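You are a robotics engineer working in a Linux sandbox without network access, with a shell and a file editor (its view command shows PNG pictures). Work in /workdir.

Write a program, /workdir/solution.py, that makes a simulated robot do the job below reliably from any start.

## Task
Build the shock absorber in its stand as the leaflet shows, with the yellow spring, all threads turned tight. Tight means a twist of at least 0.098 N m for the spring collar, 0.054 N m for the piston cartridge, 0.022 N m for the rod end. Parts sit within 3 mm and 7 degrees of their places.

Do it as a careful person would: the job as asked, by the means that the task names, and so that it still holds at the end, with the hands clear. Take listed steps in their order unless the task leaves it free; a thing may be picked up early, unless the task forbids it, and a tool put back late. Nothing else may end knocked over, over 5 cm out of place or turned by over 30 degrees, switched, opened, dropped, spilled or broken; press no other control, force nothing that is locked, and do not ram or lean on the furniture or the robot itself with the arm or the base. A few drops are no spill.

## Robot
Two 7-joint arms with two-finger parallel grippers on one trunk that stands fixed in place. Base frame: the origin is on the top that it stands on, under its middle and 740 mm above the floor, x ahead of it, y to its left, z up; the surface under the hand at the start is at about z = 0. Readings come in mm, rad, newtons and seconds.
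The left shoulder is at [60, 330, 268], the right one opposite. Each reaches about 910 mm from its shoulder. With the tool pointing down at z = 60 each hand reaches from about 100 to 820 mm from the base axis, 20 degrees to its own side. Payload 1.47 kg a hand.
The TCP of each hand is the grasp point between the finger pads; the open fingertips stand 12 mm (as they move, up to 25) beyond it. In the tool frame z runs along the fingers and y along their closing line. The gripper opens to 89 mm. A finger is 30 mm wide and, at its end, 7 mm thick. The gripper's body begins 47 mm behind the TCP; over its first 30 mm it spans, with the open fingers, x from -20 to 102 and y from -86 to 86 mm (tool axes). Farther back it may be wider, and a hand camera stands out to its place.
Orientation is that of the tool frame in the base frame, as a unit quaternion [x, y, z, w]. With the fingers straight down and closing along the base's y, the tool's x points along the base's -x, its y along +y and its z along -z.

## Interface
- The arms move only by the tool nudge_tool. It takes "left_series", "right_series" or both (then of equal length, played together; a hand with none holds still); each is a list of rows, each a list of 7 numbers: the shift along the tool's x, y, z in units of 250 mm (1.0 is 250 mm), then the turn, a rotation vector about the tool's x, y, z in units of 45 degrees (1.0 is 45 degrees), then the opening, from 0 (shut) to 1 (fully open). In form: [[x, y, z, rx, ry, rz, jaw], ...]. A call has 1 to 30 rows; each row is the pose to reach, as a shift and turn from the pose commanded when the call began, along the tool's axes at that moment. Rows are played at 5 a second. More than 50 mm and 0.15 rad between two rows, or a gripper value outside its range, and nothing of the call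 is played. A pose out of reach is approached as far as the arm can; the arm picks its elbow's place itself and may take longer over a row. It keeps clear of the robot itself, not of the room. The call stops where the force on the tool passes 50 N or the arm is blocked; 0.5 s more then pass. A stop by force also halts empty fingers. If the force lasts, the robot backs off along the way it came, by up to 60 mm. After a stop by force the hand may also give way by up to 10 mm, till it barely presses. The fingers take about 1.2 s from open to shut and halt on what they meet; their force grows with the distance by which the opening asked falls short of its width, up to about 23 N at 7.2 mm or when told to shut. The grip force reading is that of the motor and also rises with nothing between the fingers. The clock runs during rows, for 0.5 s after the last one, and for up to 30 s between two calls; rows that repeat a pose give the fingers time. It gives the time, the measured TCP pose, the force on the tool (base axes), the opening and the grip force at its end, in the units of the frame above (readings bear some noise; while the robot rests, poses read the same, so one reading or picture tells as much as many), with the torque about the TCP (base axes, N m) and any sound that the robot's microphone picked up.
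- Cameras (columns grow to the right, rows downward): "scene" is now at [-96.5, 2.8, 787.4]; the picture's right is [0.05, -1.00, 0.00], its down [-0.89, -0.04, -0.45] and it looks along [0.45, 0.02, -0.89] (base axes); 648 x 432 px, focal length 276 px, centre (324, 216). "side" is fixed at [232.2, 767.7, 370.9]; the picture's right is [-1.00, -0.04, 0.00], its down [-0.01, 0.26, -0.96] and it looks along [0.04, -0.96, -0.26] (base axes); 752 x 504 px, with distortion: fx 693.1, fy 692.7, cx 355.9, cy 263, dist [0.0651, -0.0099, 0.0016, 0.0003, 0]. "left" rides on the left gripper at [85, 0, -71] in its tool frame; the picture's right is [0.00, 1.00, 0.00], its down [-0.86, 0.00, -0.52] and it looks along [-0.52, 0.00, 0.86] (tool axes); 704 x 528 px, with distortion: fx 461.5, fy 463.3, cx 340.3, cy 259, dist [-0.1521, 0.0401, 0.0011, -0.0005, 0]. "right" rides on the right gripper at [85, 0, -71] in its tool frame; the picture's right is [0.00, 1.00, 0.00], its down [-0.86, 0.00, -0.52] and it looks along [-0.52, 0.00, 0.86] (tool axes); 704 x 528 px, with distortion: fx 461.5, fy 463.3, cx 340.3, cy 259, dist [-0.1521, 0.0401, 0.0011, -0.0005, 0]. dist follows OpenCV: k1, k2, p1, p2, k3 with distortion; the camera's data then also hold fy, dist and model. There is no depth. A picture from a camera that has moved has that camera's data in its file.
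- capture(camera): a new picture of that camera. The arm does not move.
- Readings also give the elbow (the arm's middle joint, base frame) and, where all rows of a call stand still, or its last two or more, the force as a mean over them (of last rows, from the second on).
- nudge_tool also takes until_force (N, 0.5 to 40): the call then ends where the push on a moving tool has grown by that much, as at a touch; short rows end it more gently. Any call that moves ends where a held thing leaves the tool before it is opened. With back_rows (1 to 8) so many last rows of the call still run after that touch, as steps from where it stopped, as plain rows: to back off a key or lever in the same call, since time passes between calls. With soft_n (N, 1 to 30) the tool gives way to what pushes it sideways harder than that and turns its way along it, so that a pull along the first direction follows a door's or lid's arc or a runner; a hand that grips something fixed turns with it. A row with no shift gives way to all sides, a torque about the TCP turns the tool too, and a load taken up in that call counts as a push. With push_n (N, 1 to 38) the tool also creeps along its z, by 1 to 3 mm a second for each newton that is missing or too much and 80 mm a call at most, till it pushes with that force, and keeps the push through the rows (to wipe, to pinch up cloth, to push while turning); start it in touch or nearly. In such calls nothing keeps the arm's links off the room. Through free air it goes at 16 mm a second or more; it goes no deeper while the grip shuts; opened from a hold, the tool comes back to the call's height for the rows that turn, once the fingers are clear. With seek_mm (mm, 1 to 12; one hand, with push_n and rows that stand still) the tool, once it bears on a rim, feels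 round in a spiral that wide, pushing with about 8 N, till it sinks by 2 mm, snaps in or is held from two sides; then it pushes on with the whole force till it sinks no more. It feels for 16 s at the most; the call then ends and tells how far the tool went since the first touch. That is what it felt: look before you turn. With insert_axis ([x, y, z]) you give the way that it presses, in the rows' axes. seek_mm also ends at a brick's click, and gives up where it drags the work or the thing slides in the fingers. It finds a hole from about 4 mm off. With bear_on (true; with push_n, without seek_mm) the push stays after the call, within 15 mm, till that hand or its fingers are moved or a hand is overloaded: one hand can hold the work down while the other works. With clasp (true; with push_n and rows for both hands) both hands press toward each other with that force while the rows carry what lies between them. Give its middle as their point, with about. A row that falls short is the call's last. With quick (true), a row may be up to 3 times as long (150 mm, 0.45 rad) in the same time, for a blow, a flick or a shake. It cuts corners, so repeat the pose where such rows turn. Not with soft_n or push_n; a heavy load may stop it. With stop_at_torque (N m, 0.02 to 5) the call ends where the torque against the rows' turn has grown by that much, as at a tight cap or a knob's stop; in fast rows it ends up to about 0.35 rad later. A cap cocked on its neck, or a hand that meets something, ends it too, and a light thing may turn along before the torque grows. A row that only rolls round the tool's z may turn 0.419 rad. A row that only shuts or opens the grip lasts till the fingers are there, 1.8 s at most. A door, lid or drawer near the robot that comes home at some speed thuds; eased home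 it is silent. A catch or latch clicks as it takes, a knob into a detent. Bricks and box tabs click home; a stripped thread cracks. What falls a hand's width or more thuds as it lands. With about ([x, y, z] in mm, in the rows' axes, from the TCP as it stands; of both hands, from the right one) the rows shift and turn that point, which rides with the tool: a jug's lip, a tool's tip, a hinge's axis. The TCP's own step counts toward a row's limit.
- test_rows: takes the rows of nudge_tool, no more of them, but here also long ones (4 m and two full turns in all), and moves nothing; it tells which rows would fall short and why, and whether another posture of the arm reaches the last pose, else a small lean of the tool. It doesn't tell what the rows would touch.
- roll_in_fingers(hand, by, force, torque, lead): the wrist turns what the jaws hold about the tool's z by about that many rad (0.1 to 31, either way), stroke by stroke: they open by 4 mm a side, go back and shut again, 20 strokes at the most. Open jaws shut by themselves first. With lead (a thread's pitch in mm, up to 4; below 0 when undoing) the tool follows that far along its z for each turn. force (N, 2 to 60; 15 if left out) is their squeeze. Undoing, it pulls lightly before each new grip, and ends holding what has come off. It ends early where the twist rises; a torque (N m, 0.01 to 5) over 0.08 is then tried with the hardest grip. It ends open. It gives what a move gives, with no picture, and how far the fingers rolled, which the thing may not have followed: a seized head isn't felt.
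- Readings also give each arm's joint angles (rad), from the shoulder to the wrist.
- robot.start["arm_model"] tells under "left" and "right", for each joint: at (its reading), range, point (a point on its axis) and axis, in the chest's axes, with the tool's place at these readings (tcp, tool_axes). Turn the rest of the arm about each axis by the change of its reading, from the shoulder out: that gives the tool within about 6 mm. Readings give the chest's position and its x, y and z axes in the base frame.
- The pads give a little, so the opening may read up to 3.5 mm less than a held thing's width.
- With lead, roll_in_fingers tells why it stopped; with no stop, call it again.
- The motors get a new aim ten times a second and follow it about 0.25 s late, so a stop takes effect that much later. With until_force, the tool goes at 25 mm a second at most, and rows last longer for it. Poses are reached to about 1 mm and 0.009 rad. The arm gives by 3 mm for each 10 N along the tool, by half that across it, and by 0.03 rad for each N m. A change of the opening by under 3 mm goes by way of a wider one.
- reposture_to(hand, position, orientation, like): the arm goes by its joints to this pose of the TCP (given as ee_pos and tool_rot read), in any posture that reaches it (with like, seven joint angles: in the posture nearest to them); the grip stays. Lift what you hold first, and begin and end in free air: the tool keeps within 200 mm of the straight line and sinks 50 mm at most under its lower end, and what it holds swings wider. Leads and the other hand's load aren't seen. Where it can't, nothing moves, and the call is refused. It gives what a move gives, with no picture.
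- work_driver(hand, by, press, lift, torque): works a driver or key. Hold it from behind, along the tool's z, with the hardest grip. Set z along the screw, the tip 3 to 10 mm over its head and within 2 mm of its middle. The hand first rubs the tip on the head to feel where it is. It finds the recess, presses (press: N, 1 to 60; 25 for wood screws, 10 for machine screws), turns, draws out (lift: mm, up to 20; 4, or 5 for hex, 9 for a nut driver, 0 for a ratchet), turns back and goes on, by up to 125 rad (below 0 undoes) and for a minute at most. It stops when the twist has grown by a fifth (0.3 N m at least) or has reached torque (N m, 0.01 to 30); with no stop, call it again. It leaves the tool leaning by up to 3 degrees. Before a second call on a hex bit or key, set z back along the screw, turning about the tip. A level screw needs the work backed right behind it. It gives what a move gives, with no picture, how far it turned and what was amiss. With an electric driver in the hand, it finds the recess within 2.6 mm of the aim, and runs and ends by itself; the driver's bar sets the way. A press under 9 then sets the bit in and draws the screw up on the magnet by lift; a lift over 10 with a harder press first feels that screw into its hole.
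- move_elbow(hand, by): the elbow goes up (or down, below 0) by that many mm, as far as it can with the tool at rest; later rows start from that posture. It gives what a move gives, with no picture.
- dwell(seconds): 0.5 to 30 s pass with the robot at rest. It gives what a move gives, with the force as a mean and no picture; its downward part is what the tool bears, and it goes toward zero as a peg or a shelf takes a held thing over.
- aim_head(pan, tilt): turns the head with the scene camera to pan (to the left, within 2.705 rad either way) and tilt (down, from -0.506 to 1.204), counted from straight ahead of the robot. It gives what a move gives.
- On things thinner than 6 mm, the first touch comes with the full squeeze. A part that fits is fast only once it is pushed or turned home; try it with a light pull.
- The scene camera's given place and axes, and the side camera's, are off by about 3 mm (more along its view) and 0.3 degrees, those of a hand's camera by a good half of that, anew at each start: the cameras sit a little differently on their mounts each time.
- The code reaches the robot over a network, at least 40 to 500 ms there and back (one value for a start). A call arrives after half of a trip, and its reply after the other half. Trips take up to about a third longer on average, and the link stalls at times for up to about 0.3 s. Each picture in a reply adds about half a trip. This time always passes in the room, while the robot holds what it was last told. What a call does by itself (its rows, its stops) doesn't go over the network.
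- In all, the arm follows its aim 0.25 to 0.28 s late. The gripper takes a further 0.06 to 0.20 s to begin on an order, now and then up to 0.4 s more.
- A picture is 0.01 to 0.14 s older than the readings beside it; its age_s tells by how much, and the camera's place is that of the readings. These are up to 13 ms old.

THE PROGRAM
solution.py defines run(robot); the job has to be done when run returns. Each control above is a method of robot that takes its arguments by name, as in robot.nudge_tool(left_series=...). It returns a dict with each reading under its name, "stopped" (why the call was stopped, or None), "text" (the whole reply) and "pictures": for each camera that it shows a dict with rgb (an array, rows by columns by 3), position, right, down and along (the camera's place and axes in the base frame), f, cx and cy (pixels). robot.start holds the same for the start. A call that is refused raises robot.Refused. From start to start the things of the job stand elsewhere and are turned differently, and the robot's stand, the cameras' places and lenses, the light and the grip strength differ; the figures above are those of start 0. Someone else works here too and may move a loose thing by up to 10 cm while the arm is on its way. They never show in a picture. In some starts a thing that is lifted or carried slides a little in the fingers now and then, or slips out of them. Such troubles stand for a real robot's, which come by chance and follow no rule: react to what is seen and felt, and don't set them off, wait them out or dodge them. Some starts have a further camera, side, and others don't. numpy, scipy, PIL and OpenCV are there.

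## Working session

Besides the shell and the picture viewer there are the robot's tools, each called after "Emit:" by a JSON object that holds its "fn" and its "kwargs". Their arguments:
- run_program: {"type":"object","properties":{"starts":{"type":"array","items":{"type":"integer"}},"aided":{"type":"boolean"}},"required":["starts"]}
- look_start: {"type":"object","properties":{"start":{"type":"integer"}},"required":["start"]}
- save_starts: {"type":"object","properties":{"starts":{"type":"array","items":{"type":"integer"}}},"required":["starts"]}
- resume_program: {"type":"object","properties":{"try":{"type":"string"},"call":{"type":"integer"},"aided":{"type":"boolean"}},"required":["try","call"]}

Start 0 reads:
clock: 0.0
left_ee_pos: [344.5, 186.0, 351.3]
left_tool_rot: [0.0, 1.0, 0.0, 0.0]
left_ft_force: [0.4, 0.4, 0.4]
left_torque: [0.02, 0.03, 0.0]
left_grip_width: 88.8
left_finger_force: 0.1
left_joint angles: [0.913, -0.572, -0.316, 2.178, -0.169, 1.513, -2.487]
left_elbow: [3.5, 431.3, 539.1]
right_ee_pos: [438.9, -146.7, 285.9]
right_tool_rot: [0.0, 1.0, 0.0, 0.0]
right_ft_force: [0.0, 0.2, 1.0]
right_torque: [0.01, -0.01, -0.03]
right_grip_width: 88.9
right_finger_force: 0.1
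right_joint angles: [1.454, -0.325, -0.883, 2.073, -0.26, 1.288, -2.471]
right_elbow: [93.5, -393.4, 556.4]
chest position: [0.2, -0.1, 268.0]
chest axes: [[1.0, 0.0004, 0.0], [-0.0004, 1.0, 0.0], [0.0, 0.0, 1.0]]
head pan, tilt: [0.045, 1.1]
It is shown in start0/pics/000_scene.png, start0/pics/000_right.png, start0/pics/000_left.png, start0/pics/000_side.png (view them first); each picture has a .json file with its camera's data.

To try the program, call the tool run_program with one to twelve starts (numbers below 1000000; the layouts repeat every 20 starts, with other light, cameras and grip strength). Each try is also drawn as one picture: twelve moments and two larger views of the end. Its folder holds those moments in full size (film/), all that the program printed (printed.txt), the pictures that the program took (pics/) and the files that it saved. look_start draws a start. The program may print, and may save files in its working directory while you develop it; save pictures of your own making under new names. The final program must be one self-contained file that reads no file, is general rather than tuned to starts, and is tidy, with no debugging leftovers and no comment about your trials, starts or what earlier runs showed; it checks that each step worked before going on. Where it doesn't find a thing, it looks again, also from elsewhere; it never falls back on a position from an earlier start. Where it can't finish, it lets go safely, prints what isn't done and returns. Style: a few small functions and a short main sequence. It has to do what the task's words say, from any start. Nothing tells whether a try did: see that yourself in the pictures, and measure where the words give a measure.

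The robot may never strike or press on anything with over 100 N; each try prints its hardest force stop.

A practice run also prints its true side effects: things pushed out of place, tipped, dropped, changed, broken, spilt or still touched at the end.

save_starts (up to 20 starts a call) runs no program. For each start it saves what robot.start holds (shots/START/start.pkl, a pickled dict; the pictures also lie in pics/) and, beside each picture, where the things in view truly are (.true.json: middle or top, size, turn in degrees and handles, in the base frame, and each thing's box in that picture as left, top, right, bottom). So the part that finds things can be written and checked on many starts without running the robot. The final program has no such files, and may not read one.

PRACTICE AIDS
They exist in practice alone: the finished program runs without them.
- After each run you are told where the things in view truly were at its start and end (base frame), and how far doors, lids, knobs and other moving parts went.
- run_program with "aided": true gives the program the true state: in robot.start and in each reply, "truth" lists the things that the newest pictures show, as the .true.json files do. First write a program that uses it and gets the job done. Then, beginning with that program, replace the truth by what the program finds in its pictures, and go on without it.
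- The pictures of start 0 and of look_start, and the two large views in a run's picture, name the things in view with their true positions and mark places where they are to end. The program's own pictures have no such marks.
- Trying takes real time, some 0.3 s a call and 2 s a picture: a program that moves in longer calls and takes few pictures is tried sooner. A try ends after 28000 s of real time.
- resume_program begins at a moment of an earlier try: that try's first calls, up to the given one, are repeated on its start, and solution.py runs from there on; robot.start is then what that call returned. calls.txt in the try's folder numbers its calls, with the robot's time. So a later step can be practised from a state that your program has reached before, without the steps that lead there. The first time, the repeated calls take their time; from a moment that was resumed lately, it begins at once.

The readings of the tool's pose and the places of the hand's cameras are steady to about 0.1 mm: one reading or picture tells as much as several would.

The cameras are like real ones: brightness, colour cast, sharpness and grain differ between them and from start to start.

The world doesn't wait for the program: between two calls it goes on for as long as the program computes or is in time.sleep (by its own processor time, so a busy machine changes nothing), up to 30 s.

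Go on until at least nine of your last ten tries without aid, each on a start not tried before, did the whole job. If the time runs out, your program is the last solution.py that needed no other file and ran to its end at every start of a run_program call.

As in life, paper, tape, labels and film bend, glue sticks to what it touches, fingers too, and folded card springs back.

```bash
cd /workdir; ls -laR . | head -50; cat start0/pics/*.json; nproc; free -g; python3 -c "import cv2, scipy, numpy; print(cv2.__version__, scipy.__version__, numpy.__version__)"; pip list 2>/dev/null
```

```text
.:
total 16
drwxr-xr-x  4 agent agent 4096 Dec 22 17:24 .
drwxr-xr-x 22 root  root  4096 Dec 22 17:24 ..
drwxr-xr-x  2 agent agent 4096 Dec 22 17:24 pics
drwxr-xr-x  3 agent agent 4096 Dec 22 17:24 start0

./pics:
total 8
drwxr-xr-x 2 agent agent 4096 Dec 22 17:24 .
drwxr-xr-x 4 agent agent 4096 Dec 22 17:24 ..

./start0:
total 12
drwxr-xr-x 3 agent agent 4096 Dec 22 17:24 .
drwxr-xr-x 4 agent agent 4096 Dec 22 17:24 ..
drwxr-xr-x 2 agent agent 4096 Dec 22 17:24 pics

./start0/pics:
total 1616
drwxr-xr-x 2 agent agent   4096 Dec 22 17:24 .
drwxr-xr-x 3 agent agent   4096 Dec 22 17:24 ..
-rw-r--r-- 1 agent agent    267 Jan  1  1970 000_left.json
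-rw-r--r-- 1 agent agent 398946 Jan  1  1970 000_left.png
-rw-r--r-- 1 agent agent    271 Jan  1  1970 000_right.json
-rw-r--r-- 1 agent agent 428925 Jan  1  1970 000_right.png
-rw-r--r-- 1 agent agent    191 Jan  1  1970 000_scene.json
-rw-r--r-- 1 agent agent 350491 Jan  1  1970 000_scene.png
-rw-r--r-- 1 agent agent    270 Jan  1  1970 000_side.json
-rw-r--r-- 1 agent agent 446375 Jan  1  1970 000_side.png
{"position": [258.7, 185.7, 421.2], "right": [-0.0022, 1.0, 0.0016], "down": [0.856, 0.0011, 0.517], "along": [0.517, 0.0025, -0.856], "f": 461.5, "cx": 340.3, "cy": 259.0, "fy": 463.3, "dist": [-0.1521, 0.0401, 0.0011, -0.0005, 0], "model": "radial", "age_s": 0.133}{"position": [354.1, -145.3, 356.2], "right": [-0.002, 1.0, 0.0017], "down": [0.8561, 0.0009, 0.5168], "along": [0.5168, 0.0025, -0.8561], "f": 461.5, "cx": 340.3, "cy": 259.0, "fy": 463.3, "dist": [-0.1521, 0.0401, 0.0011, -0.0005, 0], "model": "radial", "age_s": 0.119}{"position": [-96.5, 2.8, 787.4], "right": [0.0457, -0.999, 0.0], "down": [-0.8898, -0.0407, -0.4545], "along": [0.454, 0.0208, -0.8908], "f": 276.1, "cx": 324.0, "cy": 216.0, "age_s": 0.134}{"position": [232.2, 767.7, 370.9], "right": [-0.9993, -0.0377, 0.0], "down": [-0.01, 0.264, -0.9645], "along": [0.0364, -0.9638, -0.2642], "f": 693.1, "cx": 355.9, "cy": 263.0, "fy": 692.7, "dist": [0.0651, -0.0099, 0.0016, 0.0003, 0], "model": "radial", "age_s": 0.11}2
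               total        used        free      shared  buff/cache   available
Mem:               3           0           3           0           0           3
Swap:              0           0           0
4.12.0 1.16.1 2.3.5
```

View /workdir/start0/pics/000_scene.png

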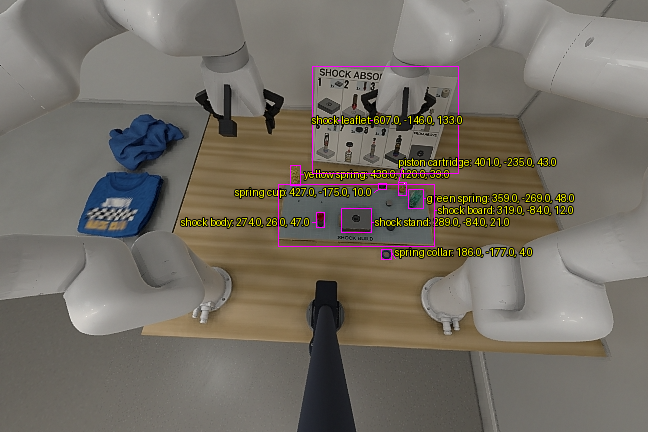

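View /workdir/start0/pics/000_right.png

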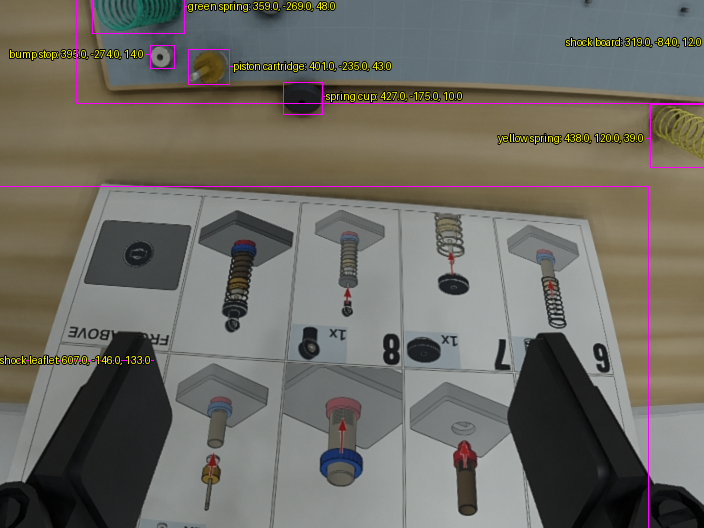

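View /workdir/start0/pics/000_left.png

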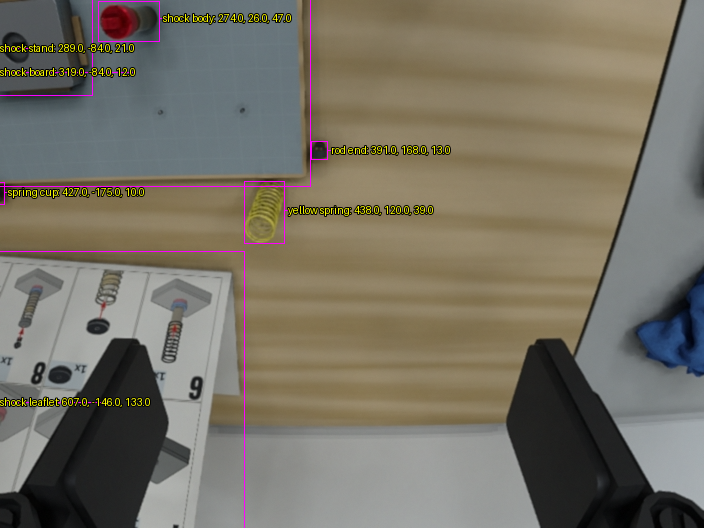

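View /workdir/start0/pics/000_side.png

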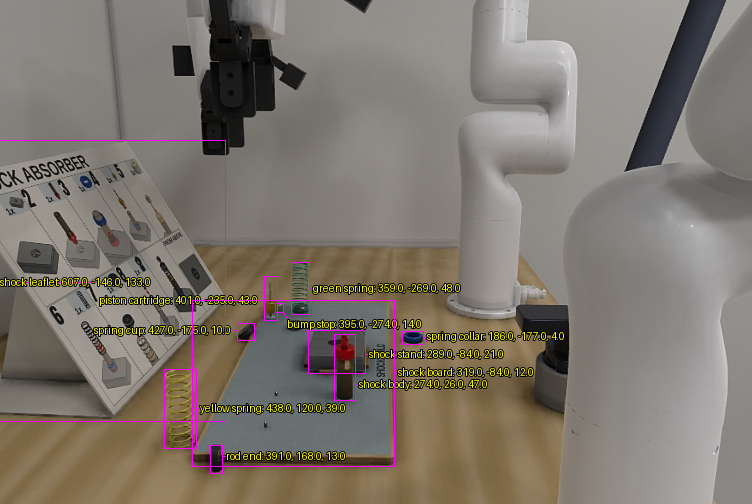

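Emit:
{"fn": "save_starts", "kwargs": {"starts": [0,1,2,3,4,5,6,7,8,9,10,11,12,13,14,15,16,17,18,19]}}

```text
shots/0: start.pkl, pics/000_scene.true.json, pics/000_right.true.json, pics/000_left.true.json, pics/000_side.true.json
shots/1: start.pkl, pics/000_scene.true.json, pics/000_right.true.json, pics/000_left.true.json, pics/000_side.true.json
shots/2: start.pkl, pics/000_scene.true.json, pics/000_right.true.json, pics/000_left.true.json, pics/000_side.true.json
shots/3: start.pkl, pics/000_scene.true.json, pics/000_right.true.json, pics/000_left.true.json, pics/000_side.true.json
shots/4: start.pkl, pics/000_scene.true.json, pics/000_right.true.json, pics/000_left.true.json, pics/000_side.true.json
shots/5: start.pkl, pics/000_scene.true.json, pics/000_right.true.json, pics/000_left.true.json, pics/000_side.true.json
shots/6: start.pkl, pics/000_scene.true.json, pics/000_right.true.json, pics/000_left.true.json, pics/000_side.true.json
shots/7: start.pkl, pics/000_scene.true.json, pics/000_right.true.json, pics/000_left.true.json, pics/000_side.true.json
shots/8: start.pkl, pics/000_scene.true.json, pics/000_right.true.json, pics/000_left.true.json, pics/000_side.true.json
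shots/9: start.pkl, pics/000_scene.true.json, pics/000_right.true.json, pics/000_left.true.json, pics/000_side.true.json
shots/10: start.pkl, pics/000_scene.true.json, pics/000_right.true.json, pics/000_left.true.json, pics/000_side.true.json
shots/11: start.pkl, pics/000_scene.true.json, pics/000_right.true.json, pics/000_left.true.json, pics/000_side.true.json
shots/12: start.pkl, pics/000_scene.true.json, pics/000_right.true.json, pics/000_left.true.json, pics/000_side.true.json
shots/13: start.pkl, pics/000_scene.true.json, pics/000_right.true.json, pics/000_left.true.json, pics/000_side.true.json
shots/14: start.pkl, pics/000_scene.true.json, pics/000_right.true.json, pics/000_left.true.json, pics/000_side.true.json
shots/15: start.pkl, pics/000_scene.true.json, pics/000_right.true.json, pics/000_left.true.json, pics/000_side.true.json
shots/16: start.pkl, pics/000_scene.true.json, pics/000_right.true.json, pics/000_left.true.json, pics/000_side.true.json
shots/17: start.pkl, pics/000_scene.true.json, pics/000_right.true.json, pics/000_left.true.json, pics/000_side.true.json
shots/18: start.pkl, pics/000_scene.true.json, pics/000_right.true.json, pics/000_left.true.json, pics/000_side.true.json
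shots/19: start.pkl, pics/000_scene.true.json, pics/000_right.true.json, pics/000_left.true.json, pics/000_side.true.json
```

```bash
cd /workdir; ls shots/0 shots/0/pics; cat shots/0/pics/000_scene.true.json; echo; cat shots/0/pics/000_side.true.json; python3 -c "
import pickle
d=pickle.load(open('shots/0/start.pkl','rb'))
for k,v in d.items():
    if k=='pictures':
        for c,p in v.items(): print(c,{a:(b if a!='rgb' else b.shape) for a,b in p.items()})
    else: print(k,':',v)
"
```

```text
shots/0:
pics
start.pkl

shots/0/pics:
000_left.json
000_left.png
000_left.true.json
000_right.json
000_right.png
000_right.true.json
000_scene.json
000_scene.png
000_scene.true.json
000_side.json
000_side.png
000_side.true.json
{"time_s": 0.0, "things": [{"name": "shock body", "centre": [274.0, 26.0, 47.0], "size": [24.0, 24.0, 76.0], "yaw": -90.0, "tilt": 180, "foot_top_z": [9.0, 85.0], "box": [316, 212, 324, 227]}, {"name": "bump stop", "centre": [395.0, -274.0, 14.0], "size": [14.0, 14.0, 10.0], "yaw": -87.0, "tilt": 0, "foot_top_z": [9.0, 19.0]}, {"name": "yellow spring", "centre": [438.0, 120.0, 39.0], "size": [26.0, 26.0, 78.0], "yaw": 171.0, "tilt": 0, "foot_top_z": [0.0, 78.0], "box": [290, 165, 300, 185]}, {"name": "spring cup", "centre": [427.0, -175.0, 10.0], "size": [28.0, 28.0, 11.0], "yaw": 104.0, "tilt": 39, "foot_top_z": [-5.0, 25.0], "box": [378, 183, 386, 189]}, {"name": "spring collar", "centre": [186.0, -177.0, 4.0], "size": [29.0, 29.0, 8.0], "yaw": 116.0, "tilt": 0, "foot_top_z": [0.0, 8.0], "box": [381, 249, 391, 259]}, {"name": "piston cartridge", "centre": [401.0, -235.0, 43.0], "size": [20.0, 20.0, 67.0], "yaw": 123.0, "tilt": 0, "foot_top_z": [9.0, 76.0], "box": [398, 182, 406, 195]}, {"name": "rod end", "centre": [391.0, 168.0, 13.0], "size": [15.0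, 11.0, 26.0], "yaw": 89.0, "tilt": 0, "foot_top_z": [0.0, 26.0]}, {"name": "shock leaflet", "centre": [607.0, -146.0, 133.0], "size": [420.0, 193.0, 265.0], "yaw": -94.0, "tilt": 0, "foot_top_z": [0.0, 265.0], "box": [312, 66, 458, 173]}, {"name": "green spring", "centre": [359.0, -269.0, 48.0], "size": [26.0, 26.0, 78.0], "yaw": -90.0, "tilt": 0, "foot_top_z": [9.0, 87.0], "box": [408, 189, 423, 208]}, {"name": "shock stand", "centre": [289.0, -84.0, 21.0], "size": [90.0, 70.0, 23.0], "yaw": -90.0, "tilt": 0, "foot_top_z": [9.0, 32.0], "box": [341, 208, 371, 232]}, {"name": "shock board", "centre": [319.0, -84.0, 12.0], "size": [480.0, 200.0, 23.0], "yaw": -90.0, "tilt": 0, "foot_top_z": [0.0, 23.0], "box": [278, 184, 434, 246]}]}
{"time_s": 0.0, "things": [{"name": "shock body", "centre": [274.0, 26.0, 47.0], "size": [24.0, 24.0, 76.0], "yaw": -90.0, "tilt": 180, "foot_top_z": [9.0, 85.0], "box": [334, 334, 355, 400]}, {"name": "bump stop", "centre": [395.0, -274.0, 14.0], "size": [14.0, 14.0, 10.0], "yaw": -87.0, "tilt": 0, "foot_top_z": [9.0, 19.0], "box": [275, 303, 283, 312]}, {"name": "yellow spring", "centre": [438.0, 120.0, 39.0], "size": [26.0, 26.0, 78.0], "yaw": 171.0, "tilt": 0, "foot_top_z": [0.0, 78.0], "box": [164, 369, 196, 448]}, {"name": "spring cup", "centre": [427.0, -175.0, 10.0], "size": [28.0, 28.0, 11.0], "yaw": 104.0, "tilt": 39, "foot_top_z": [-5.0, 25.0], "box": [237, 323, 254, 340]}, {"name": "spring collar", "centre": [186.0, -177.0, 4.0], "size": [29.0, 29.0, 8.0], "yaw": 116.0, "tilt": 0, "foot_top_z": [0.0, 8.0], "box": [402, 331, 423, 344]}, {"name": "piston cartridge", "centre": [401.0, -235.0, 43.0], "size": [20.0, 20.0, 67.0], "yaw": 123.0, "tilt": 0, "foot_top_z": [9.0, 76.0], "box": [264, 276, 277, 320]}, {"name": "rod end", "centre":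 [391.0, 168.0, 13.0], "size": [15.0, 11.0, 26.0], "yaw": 89.0, "tilt": 0, "foot_top_z": [0.0, 26.0], "box": [210, 445, 222, 473]}, {"name": "shock leaflet", "centre": [607.0, -146.0, 133.0], "size": [420.0, 193.0, 265.0], "yaw": -94.0, "tilt": 0, "foot_top_z": [0.0, 265.0], "box": [-45, 140, 225, 421]}, {"name": "green spring", "centre": [359.0, -269.0, 48.0], "size": [26.0, 26.0, 78.0], "yaw": -90.0, "tilt": 0, "foot_top_z": [9.0, 87.0], "box": [291, 262, 309, 314]}, {"name": "shock stand", "centre": [289.0, -84.0, 21.0], "size": [90.0, 70.0, 23.0], "yaw": -90.0, "tilt": 0, "foot_top_z": [9.0, 32.0], "box": [308, 330, 365, 373]}, {"name": "shock board", "centre": [319.0, -84.0, 12.0], "size": [480.0, 200.0, 23.0], "yaw": -90.0, "tilt": 0, "foot_top_z": [0.0, 23.0], "box": [192, 300, 394, 466]}]}stopped : None
text : clock: 0.0
left_ee_pos: [344.5, 186.0, 351.3]
left_tool_rot: [0.0, 1.0, 0.0, 0.0]
left_ft_force: [0.4, 0.4, 0.4]
left_torque: [0.02, 0.03, 0.0]
left_grip_width: 88.8
left_finger_force: 0.1
left_joint angles: [0.913, -0.572, -0.316, 2.178, -0.169, 1.513, -2.487]
left_elbow: [3.5, 431.3, 539.1]
right_ee_pos: [438.9, -146.7, 285.9]
right_tool_rot: [0.0, 1.0, 0.0, 0.0]
right_ft_force: [0.0, 0.2, 1.0]
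right_torque: [0.01, -0.01, -0.03]
right_grip_width: 88.9
right_finger_force: 0.1
right_joint angles: [1.454, -0.325, -0.883, 2.073, -0.26, 1.288, -2.471]
right_elbow: [93.5, -393.4, 556.4]
chest position: [0.2, -0.1, 268.0]
chest axes: [[1.0, 0.0004, 0.0], [-0.0004, 1.0, 0.0], [0.0, 0.0, 1.0]]
head pan, tilt: [0.045, 1.1]
clock : 0.0
left_ee_pos : [344.5, 186.0, 351.3]
left_tool_rot : [0.0, 1.0, 0.0, 0.0]
left_ft_force : [0.4, 0.4, 0.4]
left_torque : [0.02, 0.03, 0.0]
left_grip_width : 88.8
left_finger_force : 0.1
left_joint angles : [0.913, -0.572, -0.316, 2.178, -0.169, 1.513, -2.487]
left_elbow : [3.5, 431.3, 539.1]
right_ee_pos : [438.9, -146.7, 285.9]
right_tool_rot : [0.0, 1.0, 0.0, 0.0]
right_ft_force : [0.0, 0.2, 1.0]
right_torque : [0.01, -0.01, -0.03]
right_grip_width : 88.9
right_finger_force : 0.1
right_joint angles : [1.454, -0.325, -0.883, 2.073, -0.26, 1.288, -2.471]
right_elbow : [93.5, -393.4, 556.4]
chest position : [0.2, -0.1, 268.0]
chest axes : [[1.0, 0.0004, 0.0], [-0.0004, 1.0, 0.0], [0.0, 0.0, 1.0]]
head pan, tilt : [0.045, 1.1]
scene {'position': array([-96.5,   2.8, 787.4]), 'right': array([ 0.0457, -0.999 ,  0.    ]), 'down': array([-0.8898, -0.0407, -0.4545]), 'along': array([ 0.454 ,  0.0208, -0.8908]), 'f': 276.1, 'cx': 324.0, 'cy': 216.0, 'age_s': 0.134, 'rgb': (432, 648, 3)}
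right {'position': array([ 354.1, -145.3,  356.2]), 'right': array([-0.002 ,  1.    ,  0.0017]), 'down': array([0.8561, 0.0009, 0.5168]), 'along': array([ 0.5168,  0.0025, -0.8561]), 'f': 461.5, 'cx': 340.3, 'cy': 259.0, 'fy': 463.3, 'dist': array([-0.1521,  0.0401,  0.0011, -0.0005,  0.    ]), 'model': 'radial', 'age_s': 0.119, 'rgb': (528, 704, 3)}
left {'position': array([258.7, 185.7, 421.2]), 'right': array([-0.0022,  1.    ,  0.0016]), 'down': array([0.856 , 0.0011, 0.517 ]), 'along': array([ 0.517 ,  0.0025, -0.856 ]), 'f': 461.5, 'cx': 340.3, 'cy': 259.0, 'fy': 463.3, 'dist': array([-0.1521,  0.0401,  0.0011, -0.0005,  0.    ]), 'model': 'radial', 'age_s': 0.133, 'rgb': (528, 704, 3)}
side {'position': array([232.2, 767.7, 370.9]), 'right': array([-0.9993, -0.0377,  0.    ]), 'down': array([-0.01  ,  0.264 , -0.9645]), 'along': array([ 0.0364, -0.9638, -0.2642]), 'f': 693.1, 'cx': 355.9, 'cy': 263.0, 'fy': 692.7, 'dist': array([ 0.0651, -0.0099,  0.0016,  0.0003,  0.    ]), 'model': 'radial', 'age_s': 0.11, 'rgb': (504, 752, 3)}
arm_model : {'left': {'at': [0.91298, -0.57247, -0.3166, 2.17817, -0.16965, 1.51372, -2.48727], 'range': [[-3.05433, 3.05433], [-2.02458, 2.05949], [-3.05433, 3.05433], [-0.05236, 3.15905], [-3.05433, 3.05433], [-1.65806, 3.10669], [-3.05433, 3.05433]], 'point': [[60.0, 330.0, 0.0], [60.0, 330.0, 0.0], [-37.1, 455.6, 246.3], [1.5, 432.4, 273.3], [284.3, 232.1, 330.1], [284.3, 232.1, 330.1], [344.6, 185.9, 233.1]], 'axis': [[0.0, 0.0, -1.0], [0.7913, 0.6115, 0.0], [0.3312, -0.4287, -0.8406], [0.592, 0.7881, -0.1686], [-0.7924, 0.6074, 0.057], [0.6084, 0.7937, -0.0001], [-0.0001, 0.0001, 1.0]], 'slides': [False, False, False, False, False, False, False], 'tcp': [344.7, 185.9, 83.3], 'tool_axes': [[-1.0, -0.0003, -0.0001], [-0.0003, 1.0, -0.0001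], [0.0001, -0.0001, -1.0]]}, 'right': {'at': [1.45456, -0.32463, -0.88349, 2.07345, -0.2597, 1.2877, -2.47051], 'range': [[-3.05433, 3.05433], [-2.02458, 2.05949], [-3.05433, 3.05433], [-0.05236, 3.15905], [-3.05433, 3.05433], [-1.65806, 3.10669], [-3.05433, 3.05433]], 'point': [[60.0, -330.0, 0.0], [60.0, -330.0, 0.0], [49.2, -422.8, 277.7], [93.1, -396.2, 288.4], [379.4, -194.1, 264.6], [379.4, -194.1, 264.6], [438.9, -146.9, 167.6]], 'axis': [[0.0, 0.0, 1.0], [-0.9932, 0.116, 0.0], [-0.037, -0.3168, 0.9478], [-0.5451, 0.8013, 0.2465], [0.7518, 0.5974, -0.2793], [-0.6221, 0.7829, 0.0], [0.0, 0.0, -1.0]], 'slides': [False, False, False, False, False, False, False], 'tcp': [438.9, -146.9, 17.8], 'tool_axes': [[-1.0, -0.0004, 0.0], [-0.0004, 1.0, 0.0], [0.0, 0.0, -1.0]]}}
```

```bash
cd /workdir; mkdir -p dev; cat > dev/layouts.py <<'E'
import json,glob,pickle
for s in range(20):
    th={}
    for f in glob.glob(f'shots/{s}/pics/*.true.json'):
        for t in json.load(open(f))['things']: th[t['name']]=t
    d=pickle.load(open(f'shots/{s}/start.pkl','rb'))
    print('---',s,list(d['pictures']),d['left_ee_pos'],d['right_ee_pos'],d['left_tool_rot'],d['right_tool_rot'],d['chest position'],d['head pan, tilt'], d['arm_model']['left']['point'][0], 'f',d['pictures']['left']['f'],d['pictures']['left']['rgb'].shape,d['pictures']['scene']['f'],d['pictures']['scene']['rgb'].shape)
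    for n in sorted(th):
        t=th[n]; print('   ',n.ljust(18),t['centre'],t['size'],t['yaw'],t['tilt'],t['foot_top_z'],{k:v for k,v in t.items() if k not in('name','centre','size','yaw','tilt','foot_top_z','box')} or '')
E
python3 dev/layouts.py | sed 's/\.0\b//g'
```

```text
--- 0 ['scene', 'right', 'left', 'side'] [344.5, 186, 351.3] [438.9, -146.7, 285.9] [0, 1, 0, 0] [0, 1, 0, 0] [0.2, -0.1, 268] [0.045, 1.1] [60, 330, 0] f 461.5 (528, 704, 3) 276.1 (432, 648, 3)
    bump stop          [395, -274, 14] [14, 14, 10] -87 0 [9, 19] 
    green spring       [359, -269, 48] [26, 26, 78] -90 0 [9, 87] 
    piston cartridge   [401, -235, 43] [20, 20, 67] 123 0 [9, 76] 
    rod end            [391, 168, 13] [15, 11, 26] 89 0 [0, 26] 
    shock board        [319, -84, 12] [480, 200, 23] -90 0 [0, 23] 
    shock body         [274, 26, 47] [24, 24, 76] -90 180 [9, 85] 
    shock leaflet      [607, -146, 133] [420, 193, 265] -94 0 [0, 265] 
    shock stand        [289, -84, 21] [90, 70, 23] -90 0 [9, 32] 
    spring collar      [186, -177, 4] [29, 29, 8] 116 0 [0, 8] 
    spring cup         [427, -175, 10] [28, 28, 11] 104 39 [-5, 25] 
    yellow spring      [438, 120, 39] [26, 26, 78] 171 0 [0, 78] 
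--- 1 ['scene', 'right', 'left', 'side'] [379.9, 94.3, 287.8] [448.6, -349.1, 299.4] [0, 1, 0, 0] [0, 1, 0, 0] [0.1, 0.2, 268] [-0.079, 1.131] [60, 330, 0] f 461.5 (528, 704, 3) 269.9 (432, 648, 3)
    bump stop          [398, 45, 14] [14, 14, 10] -127 0 [9, 19] 
    green spring       [359, -319, 48] [26, 26, 78] -90 0 [9, 87] 
    piston cartridge   [341, -247, 43] [20, 20, 67] 37 0 [9, 76] 
    rod end            [386, -280, 22] [15, 11, 26] 77 0 [9, 35] 
    shock board        [319, -134, 12] [480, 200, 23] -90 0 [0, 23] 
    shock body         [274, -24, 47] [24, 24, 76] -90 180 [9, 85] 
    shock leaflet      [596, -160, 133] [420, 193, 265] -86 0 [0, 265] 
    shock stand        [289, -134, 21] [90, 70, 23] -90 0 [9, 32] 
    spring collar      [398, 97, 13] [29, 29, 8] -65 0 [9, 17] 
    spring cup         [214, -153, 12] [28, 28, 11] -122 52 [-7, 30] 
    yellow spring      [176, -85, 13] [26, 26, 78] 91 90 [-4, 30] 
--- 2 ['scene', 'right', 'left', 'side'] [446.8, 121.2, 278.5] [391.9, -246.2, 274.7] [0, 1, 0, 0] [-0.001, 1, 0, 0] [-0.1, -0, 268] [-0.08, 1.101] [60, 330, 0] f 461.5 (528, 704, 3) 287.4 (432, 648, 3)
    bump stop          [335, -205, 14] [14, 14, 10] 163 0 [9, 19] 
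    green spring       [359, -319, 48] [26, 26, 78] -90 0 [9, 87] 
    piston cartridge   [244, 74, 43] [20, 20, 67] 19 0 [9, 76] 
    rod end            [229, -75, 22] [15, 11, 26] 4 0 [9, 35] 
    shock board        [319, -134, 12] [480, 200, 23] -90 0 [0, 23] 
    shock body         [274, -24, 47] [24, 24, 76] -90 180 [9, 85] 
    shock leaflet      [596, -119, 133] [420, 193, 265] -99 0 [0, 265] 
    shock stand        [289, -134, 21] [90, 70, 23] -90 0 [9, 32] 
    spring collar      [403, 92, 13] [29, 29, 8] -129 0 [9, 17] 
    spring cup         [184, -248, 6] [28, 28, 11] 21 0 [0, 11] 
    yellow spring      [202, -162, 39] [26, 26, 78] -71 0 [0, 78] 
--- 3 ['scene', 'right', 'left', 'side'] [392.4, 486.2, 313.9] [387.9, 53.4, 337.3] [0, 1, 0, 0] [0, 1, 0, 0] [-0, -0.1, 268.2] [0.251, 1.166] [60, 330, 0] f 461.5 (528, 704, 3) 312.6 (432, 648, 3)Traceback (most recent call last):
  File "/workdir/dev/layouts.py", line 9, in <module>
    t=th[n]; print('   ',n.ljust(18),t['centre'],t['size'],t['yaw'],t['tilt'],t['foot_top_z'],{k:v for k,v in t.items() if k not in('name','centre','size','yaw','tilt','foot_top_z','box')} or '')
                                                 ~^^^^^^^^
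KeyError: 'size'
```

```bash
cd /workdir; cat > dev/layouts.py <<'E'
import json,glob,pickle
for s in range(20):
    th={}
    for f in glob.glob(f'shots/{s}/pics/*.true.json'):
        for t in json.load(open(f))['things']: th[t['name']]=t
    d=pickle.load(open(f'shots/{s}/start.pkl','rb'))
    print('---',s,'side' in d['pictures'],d['left_ee_pos'],d['right_ee_pos'],'f',d['pictures']['left']['f'],d['pictures']['scene']['f'])
    for n in sorted(th):
        t=th[n]; print(' ',n,t.get('centre'),t.get('yaw'),t.get('tilt'),t.get('foot_top_z') if t.get('tilt') not in (0,180) else '',{k:v for k,v in t.items() if k not in('name','centre','size','yaw','tilt','foot_top_z','box')} or '')
E
python3 dev/layouts.py | sed 's/\.0\b//g; s/, /,/g'
```

```text
--- 0 True [344.5,186,351.3] [438.9,-146.7,285.9] f 461.5 276.1
  bump stop [395,-274,14] -87 0  
  green spring [359,-269,48] -90 0  
  piston cartridge [401,-235,43] 123 0  
  rod end [391,168,13] 89 0  
  shock board [319,-84,12] -90 0  
  shock body [274,26,47] -90 180  
  shock leaflet [607,-146,133] -94 0  
  shock stand [289,-84,21] -90 0  
  spring collar [186,-177,4] 116 0  
  spring cup [427,-175,10] 104 39 [-5,25] 
  yellow spring [438,120,39] 171 0  
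--- 1 True [379.9,94.3,287.8] [448.6,-349.1,299.4] f 461.5 269.9
  bump stop [398,45,14] -127 0  
  green spring [359,-319,48] -90 0  
  piston cartridge [341,-247,43] 37 0  
  rod end [386,-280,22] 77 0  
  shock board [319,-134,12] -90 0  
  shock body [274,-24,47] -90 180  
  shock leaflet [596,-160,133] -86 0  
  shock stand [289,-134,21] -90 0  
  spring collar [398,97,13] -65 0  
  spring cup [214,-153,12] -122 52 [-7,30] 
  yellow spring [176,-85,13] 91 90 [-4,30] 
--- 2 True [446.8,121.2,278.5] [391.9,-246.2,274.7] f 461.5 287.4
  bump stop [335,-205,14] 163 0  
  green spring [359,-319,48] -90 0  
  piston cartridge [244,74,43] 19 0  
  rod end [229,-75,22] 4 0  
  shock board [319,-134,12] -90 0  
  shock body [274,-24,47] -90 180  
  shock leaflet [596,-119,133] -99 0  
  shock stand [289,-134,21] -90 0  
  spring collar [403,92,13] -129 0  
  spring cup [184,-248,6] 21 0  
  yellow spring [202,-162,39] -71 0  
--- 3 True [392.4,486.2,313.9] [387.9,53.4,337.3] f 461.5 312.6
  blue t-shirt [472,784,30] None None None {'corners': [[350,794,23],[509,651,15],[566,738,8],[520,912,2]],'top_z': 81,'own_corners': [[550,698,25],[564,743,30],[521,907,21],[549,770,73]],'lies_open': 0.2,'neck': [428,840,13]}
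  bump stop [332,-49,7] 93 90 [-2,15] 
  folded blue t-shirt [222,769,10] -91 0  
  green spring [259,-169,48] -90 0  
  piston cartridge [127,115,43] 59 0  
  rod end [223,272,5] 172 98 [-2,13] 
  shock board [219,16,12] -90 0  
  shock body [174,126,47] -90 180  
  shock leaflet [464,-87,133] -88 0  
  shock stand [189,16,21] -90 0  
  spring collar [290,259,12] 117 39 [-3,27] 
  spring cup [135,-175,15] -115 0  
  yellow spring [70,-67,39] 137 0  
--- 4 True [348,179.1,352.8] [354.9,-165.3,356.5] f 461.5 290.4
  bump stop [320,-353,14] 92 0  
  green spring [359,-319,48] -90 0  
  piston cartridge [286,-64,43] -165 0  
  rod end [319,121,5] -12 98 [-2,13] 
  shock board [319,-134,12] -90 0  
  shock body [274,-24,47] -90 180  
  shock leaflet [593,-204,133] -78 0  
  shock stand [289,-134,21] -90 0  
  spring collar [376,-41,13] 177 0  
  spring cup [163,-186,6] 153 0  
  yellow spring [405,64,48] 10 0  
--- 5 True [462.9,-10.1,278] [351.1,-408.3,346.2] f 461.5 280.4
  bump stop [145,34,5] -56 0  
  green spring [309,-319,48] -90 0  
  piston cartridge [394,-78,34] -155 0  
  rod end [146,97,13] 154 0  
  shock board [269,-134,12] -90 0  
  shock body [224,-24,47] -90 180  
  shock leaflet [547,-59,133] -94 0  
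  shock stand [239,-134,21] -90 0  
  spring collar [215,-294,13] -112 0  
  spring cup [359,-190,15] 34 0  
  yellow spring [117,-217,39] -15 0  
--- 6 True [455.4,228.6,252.2] [437.2,-151.4,277.7] f 461.5 277.9
  bump stop [408,55,14] -172 0  
  green spring [359,-219,48] -90 0  
  piston cartridge [271,38,43] -21 0  
  rod end [237,94,22] -50 0  
  shock board [319,-34,12] -90 0  
  shock body [274,76,47] -90 180  
  shock leaflet [602,-83,133] -85 0  
  shock stand [289,-34,21] -90 0  
  spring collar [399,153,13] -121 0  
  spring cup [101,-96,6] 165 0  
  yellow spring [440,-33,39] 176 0  
--- 7 True [401,231.3,261.2] [458.6,-63.4,253.2] f 461.5 275
  bump stop [346,129,14] 30 0  
  green spring [309,-169,48] -90 0  
  piston cartridge [309,-56,43] 78 0  
  rod end [332,180,22] -56 0  
  shock board [269,16,12] -90 0  
  shock body [224,126,47] -90 180  
  shock leaflet [543,24,133] -79 0  
  shock stand [239,16,21] -90 0  
  spring collar [362,2,13] -167 0  
  spring cup [144,13,6] -38 0  
  yellow spring [106,-60,39] -26 0  
--- 8 True [343.8,309.8,341.6] [461.9,-27.3,303.4] f 461.5 310.8
  bump stop [434,85,5] 158 0  
  green spring [359,-119,48] -90 0  
  piston cartridge [313,-95,43] -125 0  
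  rod end [339,161,22] -129 0  
  shock board [319,66,12] -90 0  
  shock body [274,176,47] -90 180  
  shock leaflet [561,144,133] -92 0  
  shock stand [289,66,21] -90 0  
  spring collar [216,86,12] 31 38 [-3,27] 
  spring cup [289,-154,15] -164 0  
  yellow spring [169,-28,13] -97 90 [-2,29] 
--- 9 True [399.6,233.2,292.9] [357.8,-158.8,335.5] f 461.5 275.3
  bump stop [448,-19,5] 0 0  
  green spring [359,-319,48] -90 0  
  piston cartridge [326,18,43] 72 0  
  rod end [211,92,13] 66 0  
  shock board [319,-134,12] -90 0  
  shock body [274,-24,47] -90 180  
  shock leaflet [607,-81,133] -100 0  
  shock stand [289,-134,21] -90 0  
  spring collar [356,114,10] -37 26 [-3,22] 
  spring cup [208,-13,8] -30 14 [-2,18] 
  yellow spring [278,67,48] -87 0  
--- 10 True [426.1,322.1,277.5] [379.5,-96.1,289] f 461.5 242.7
  bump stop [404,-160,14] -126 0  
  green spring [359,-219,48] -90 0  
  piston cartridge [357,-260,43] -129 0  
  rod end [436,97,5] 78 98 [-2,13] 
  shock board [319,-34,12] -90 0  
  shock body [274,76,47] -90 180  
  shock leaflet [603,-79,133] -103 0  
  shock stand [289,-34,21] -90 0  
  spring collar [183,142,4] 2 0  
  spring cup [427,-84,10] 56 37 [-6,26] 
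  yellow spring [471,13,13] -92 90 [-3,29] 
--- 11 True [382,86.3,307.8] [457.4,-262.5,258.4] f 461.5 300.1
  bump stop [181,73,14] -13 0  
  green spring [309,-269,48] -90 0  
  piston cartridge [124,-264,34] -41 0  
  rod end [370,164,13] 58 0  
  shock board [269,-84,12] -90 0  
  shock body [224,26,47] -90 180  
  shock leaflet [532,-96,133] -95 0  
  shock stand [239,-84,21] -90 0  
  spring collar [68,-73,4] -52 0  
  spring cup [364,-151,15] -86 0  
  yellow spring [114,-107,13] -95 90 [-6,31] 
--- 12 True [462.8,-2.7,348.7] [401.3,-410.8,360.5] f 461.5 285.4
  bump stop [125,97,14] 7 0  
  green spring [259,-269,48] -90 0  
  piston cartridge [192,-301,43] 66 0  
  rod end [176,-160,22] -171 0  
  shock board [219,-84,12] -90 0  
  shock body [174,26,47] -90 180  
  shock leaflet [467,-168,133] -92 0  
  shock stand [189,-84,21] -90 0  
  spring collar [125,-38,13] -168 0  
  spring cup [123,26,15] 54 0  
  yellow spring [363,-121,36] -81 47 [-1,74] 
--- 13 True [374.7,271.5,342.8] [456.6,-75.5,274.1] f 461.5 317.6
  bump stop [328,-111,14] 147 0  
  green spring [309,-169,48] -90 0  
  piston cartridge [326,86,43] -67 0  
  rod end [120,123,13] 157 0  
  shock board [269,16,12] -90 0  
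  shock body [224,126,47] -90 180  
  shock leaflet [557,32,133] -79 0  
  shock stand [239,16,21] -90 0  
  spring collar [386,-42,4] -148 0  
  spring cup [212,-272,6] -173 0  
  yellow spring [314,189,48] 50 0  
--- 14 True [442,137.3,285.9] [353.8,-167.8,357.2] f 461.5 266.4
  bump stop [390,51,14] -116 0  
  green spring [359,-219,48] -90 0  
  piston cartridge [447,102,34] 51 0  
  rod end [200,-60,5] -74 98 [-2,13] 
  shock board [319,-34,12] -90 0  
  shock body [274,76,47] -90 180  
  shock leaflet [601,-104,133] -84 0  
  shock stand [289,-34,21] -90 0  
  spring collar [385,-19,13] 78 0  
  spring cup [102,-17,6] -89 0  
  yellow spring [433,-5,39] 166 0  
--- 15 True [468.7,225.4,292.7] [349.8,-176.1,355.7] f 461.5 267.1
  bump stop [304,-170,14] -158 0  
  green spring [359,-269,48] -90 0  
  piston cartridge [291,-228,43] -46 0  
  rod end [414,53,22] 158 0  
  shock board [319,-84,12] -90 0  
  shock body [274,26,47] -90 180  
  shock leaflet [610,-57,133] -102 0  
  shock stand [289,-84,21] -90 0  
  spring collar [417,179,4] -147 0  
  spring cup [427,-190,10] 127 36 [-6,26] 
  yellow spring [369,-137,48] -107 0  
--- 16 True [371.8,123.1,303.1] [342.6,-189.5,340.4] f 461.5 243.4
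  bump stop [122,-1,5] -74 0  
  green spring [309,-269,48] -90 0  
  piston cartridge [170,-92,43] 176 0  
  rod end [373,160,13] 88 0  
  shock board [269,-84,12] -90 0  
  shock body [224,26,47] -90 180  
  shock leaflet [549,-84,133] -82 0  
  shock stand [239,-84,21] -90 0  
  spring collar [376,-125,10] 56 26 [-3,22] 
  spring cup [284,-189,15] 94 0  
  yellow spring [85,-148,39] 77 0  
--- 17 True [475.7,442,257.9] [385.4,-69.9,320.5] f 461.5 253.8
  bump stop [97,226,5] 66 0  
  green spring [259,-119,48] -90 0  
  piston cartridge [315,224,43] 21 0  
  rod end [342,153,13] -69 0  
  shock board [219,66,12] -90 0  
  shock body [174,176,47] -90 180  
  shock leaflet [474,113,133] -91 0  
  shock stand [189,66,21] -90 0  
  spring collar [271,-8,13] -155 0  
  spring cup [328,56,10] -171 33 [-3,23] 
  yellow spring [23,-127,39] -15 0  
--- 18 True [377.6,103,348.8] [422.2,-189.3,254.3] f 461.5 300
  green spring [359,-319,48] -90 0  
  piston cartridge [418,-158,43] 64 0  
  rod end [271,28,22] -33 0  
  shock board [319,-134,12] -90 0  
  shock body [274,-24,47] -90 180  
  shock leaflet [590,-141,133] -88 0  
  shock stand [289,-134,21] -90 0  
  spring collar [401,89,13] -106 0  
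  spring cup [405,-303,15] 36 0  
  yellow spring [384,-79,48] 72 0  
--- 19 True [462.1,-23,294.4] [400.2,-332.1,281.8] f 461.5 320.6
  bump stop [191,138,5] 32 0  
  green spring [359,-269,48] -90 0  
  piston cartridge [400,-260,43] -155 0  
  rod end [439,-254,13] -142 0  
  shock board [319,-84,12] -90 0  
  shock body [274,26,47] -90 180  
  shock leaflet [582,-123,133] -96 0  
  shock stand [289,-84,21] -90 0  
  spring collar [136,-45,4] 136 0  
  spring cup [173,-258,6] 33 0  
  yellow spring [149,-160,39] 15 0  
```

```bash
cd /workdir; cat > dev/mont.py <<'E'
import sys
from PIL import Image
def mont(files,out,cols,scale=1):
    ims=[Image.open(f).convert('RGB') for f in files]
    w=max(i.width for i in ims);h=max(i.height for i in ims)
    w=int(w*scale);h=int(h*scale)
    rows=(len(ims)+cols-1)//cols
    M=Image.new('RGB',(w*cols,h*rows))
    for k,i in enumerate(ims):
        M.paste(i.resize((int(i.width*scale),int(i.height*scale)),Image.LANCZOS),((k%cols)*w,(k//cols)*h))
    M.save(out)
if __name__=='__main__':
    mont(sys.argv[4:],sys.argv[1],int(sys.argv[2]),float(sys.argv[3]))
E
python3 dev/mont.py dev/m.png 3 1 shots/{1,2,3,4,5,6}/pics/000_scene.png
```

```text
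(no output)
```

View /workdir/dev/m.png

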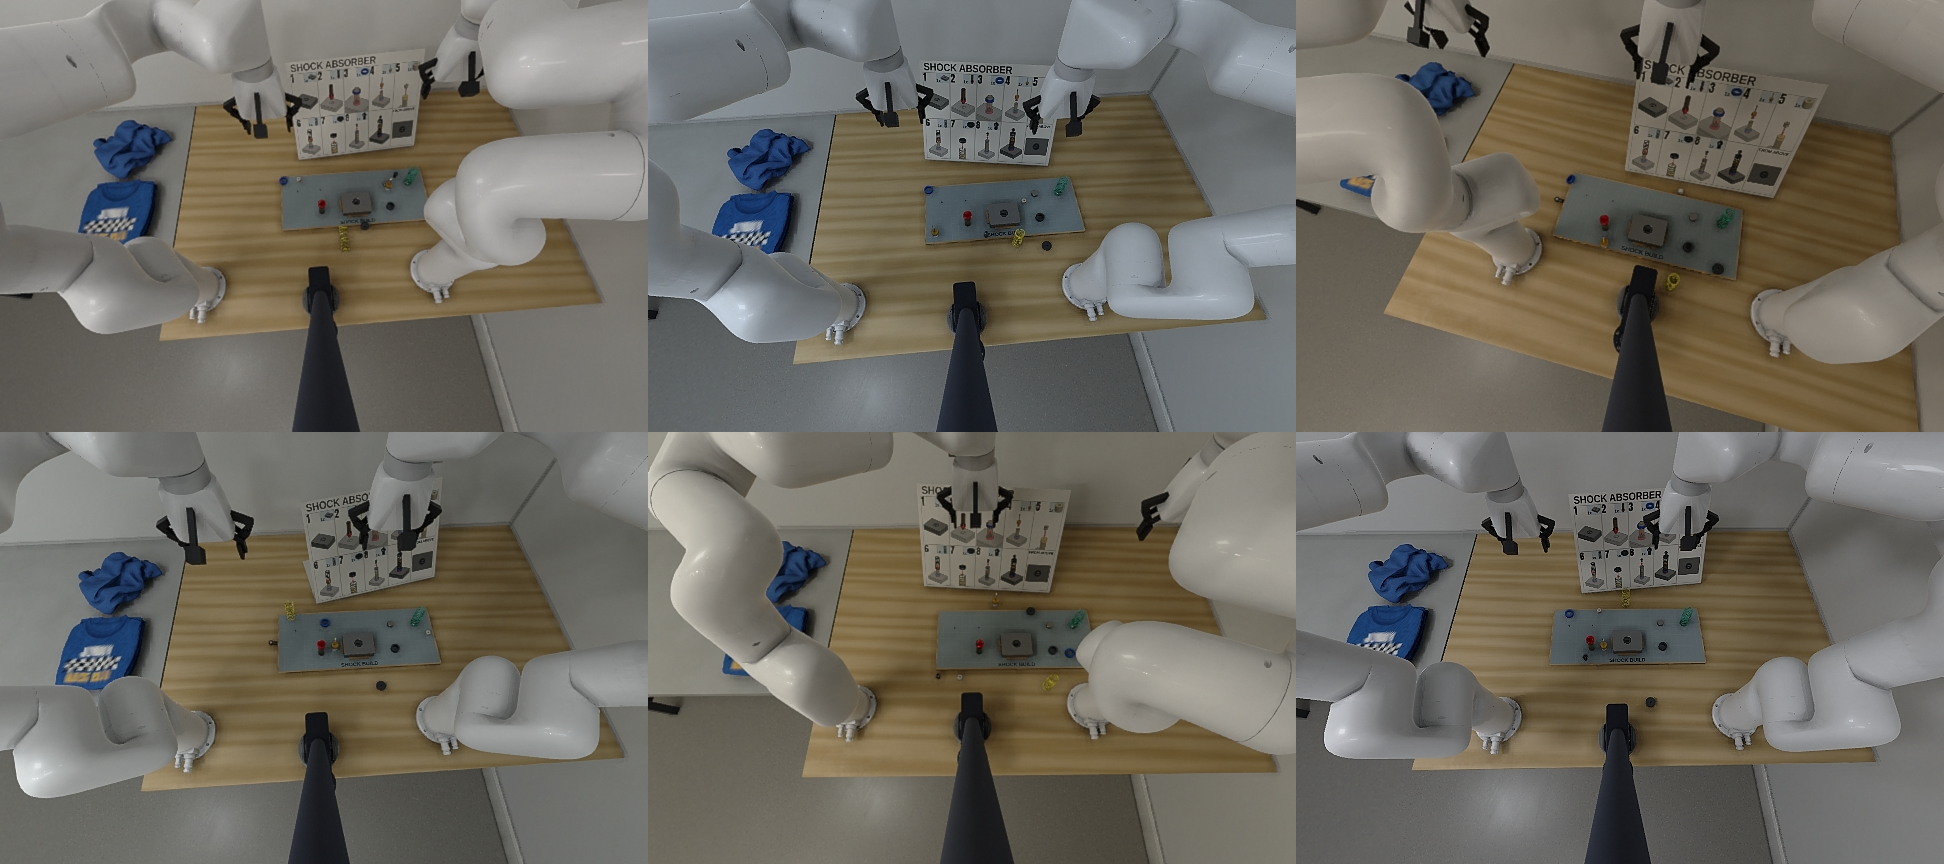

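```bash
cd /workdir; cat > dev/base.py <<'E'
import numpy as np, cv2, pickle, json, time
from scipy.spatial.transform import Rotation as Rot
DOWN = np.array([[-1.,0,0],[0,1,0],[0,0,-1]])
def rz(a): return Rot.from_euler('z',a,degrees=True).as_matrix()
def ry(a): return Rot.from_euler('y',a,degrees=True).as_matrix()
def rx(a): return Rot.from_euler('x',a,degrees=True).as_matrix()
CAM_P=np.array([85.,0,-71]); CAM_A=np.array([-0.517,0,0.856])
class Bot:
    def __init__(s,robot):
        s.r=robot; s.last=robot.start; s.jaw={h:min(1,robot.start[h+'_grip_width']/89) for h in('left','right')}; s.n=0
    def pose(s,h):
        return np.array(s.last[h+'_ee_pos'],float), Rot.from_quat(s.last[h+'_tool_rot']).as_matrix()
    def do(s,name,**k):
        r=getattr(s.r,name)(**k)
        if 'left_ee_pos' in r: s.last=r
        return r
    def rows(s,h,p,R,jaw,step=45,ang=0.14):
        p0,R0=s.pose(h)
        d=R0.T@(np.array(p,float)-p0); w=Rot.from_matrix(R0.T@R).as_rotvec()
        n=max(1,int(np.ceil(max(np.linalg.norm(d)/step,np.linalg.norm(w)/ang))))
        return [[*(d*k/n/250),*(w*k/n/(np.pi/4)),jaw] for k in range(1,n+1)]
    def move(s,h,p,R=None,jaw=None,step=45,hold=0,**k):
        if R is None: R=s.pose(h)[1]
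        if jaw is not None: s.jaw[h]=jaw
        while True:
            rows=s.rows(h,p,R,s.jaw[h],step); rows+= [rows[-1]]*hold
            r=s.do('nudge_tool',**{h+'_series':[[float(x) for x in q] for q in rows[:30]]},**k)
            if len(rows)<=30 or r['stopped']: return r
    def snap(s,cam,name):
        r=s.do('capture',camera=cam); P=r['pictures'][cam]
        pickle.dump({'pic':P,'truth':r.get('truth'),'last':{k:v for k,v in s.last.items() if k!='pictures'}},open(name+'.pkl','wb'))
        cv2.imwrite(name+'.png',P['rgb'][:,:,::-1]); return P
    def look(s,h,target,dist,R,name):
        p=np.array(target,float)-R@CAM_A*dist-R@CAM_P
        r=s.move(h,p,R)
        print(name,'asked',p.round(1),'got',s.pose(h)[0],r['stopped'],s.last[h+'_joint angles'],list(r.get('pictures',{})),r['clock'])
        return s.snap(h,name)
E
cat dev/base.py > solution.py; cat >> solution.py <<'E'
def run(robot):
    b=Bot(robot)
    print([k for k in dir(robot) if not k.startswith('_')])
    print(robot.start.get('truth'))
    r=b.move('left',[344,300,350]); print(r['text']); print(r.keys())
    # leaflet
    R=ry(-15)@DOWN
    b.look('right',[590,-146,133],380,R,'leaf_all')
    for i,y in enumerate([-20,-146,-270]):
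        b.look('right',[620,y,190],220,R,f'leaf_top{i}')
    for i,y in enumerate([-270,-146,-20]):
        b.look('right',[560,y,90],220,R,f'leaf_bot{i}')
    b.move('right',[380,-100,250],DOWN)
    R=ry(20)@DOWN
    b.look('right',[289,-84,30],300,R,'board')
    b.look('right',[289,-84,30],170,R,'stand')
    b.look('right',[340,-220,10],220,R,'rightside')
    b.look('right',[274,26,50],190,DOWN,'body')
    b.look('right',[400,-235,30],200,DOWN,'cart')
    b.look('right',[427,-175,10],160,DOWN,'cup')
    b.move('right',[380,-200,250],DOWN)
    b.look('right',[186,-177,4],170,R,'collar')
    b.move('right',[380,-300,250],DOWN)
    b.look('left',[391,168,13],160,DOWN,'rodend')
    b.look('left',[350,60,13],200,DOWN,'pegs')
E
```

```text
(no output)
```

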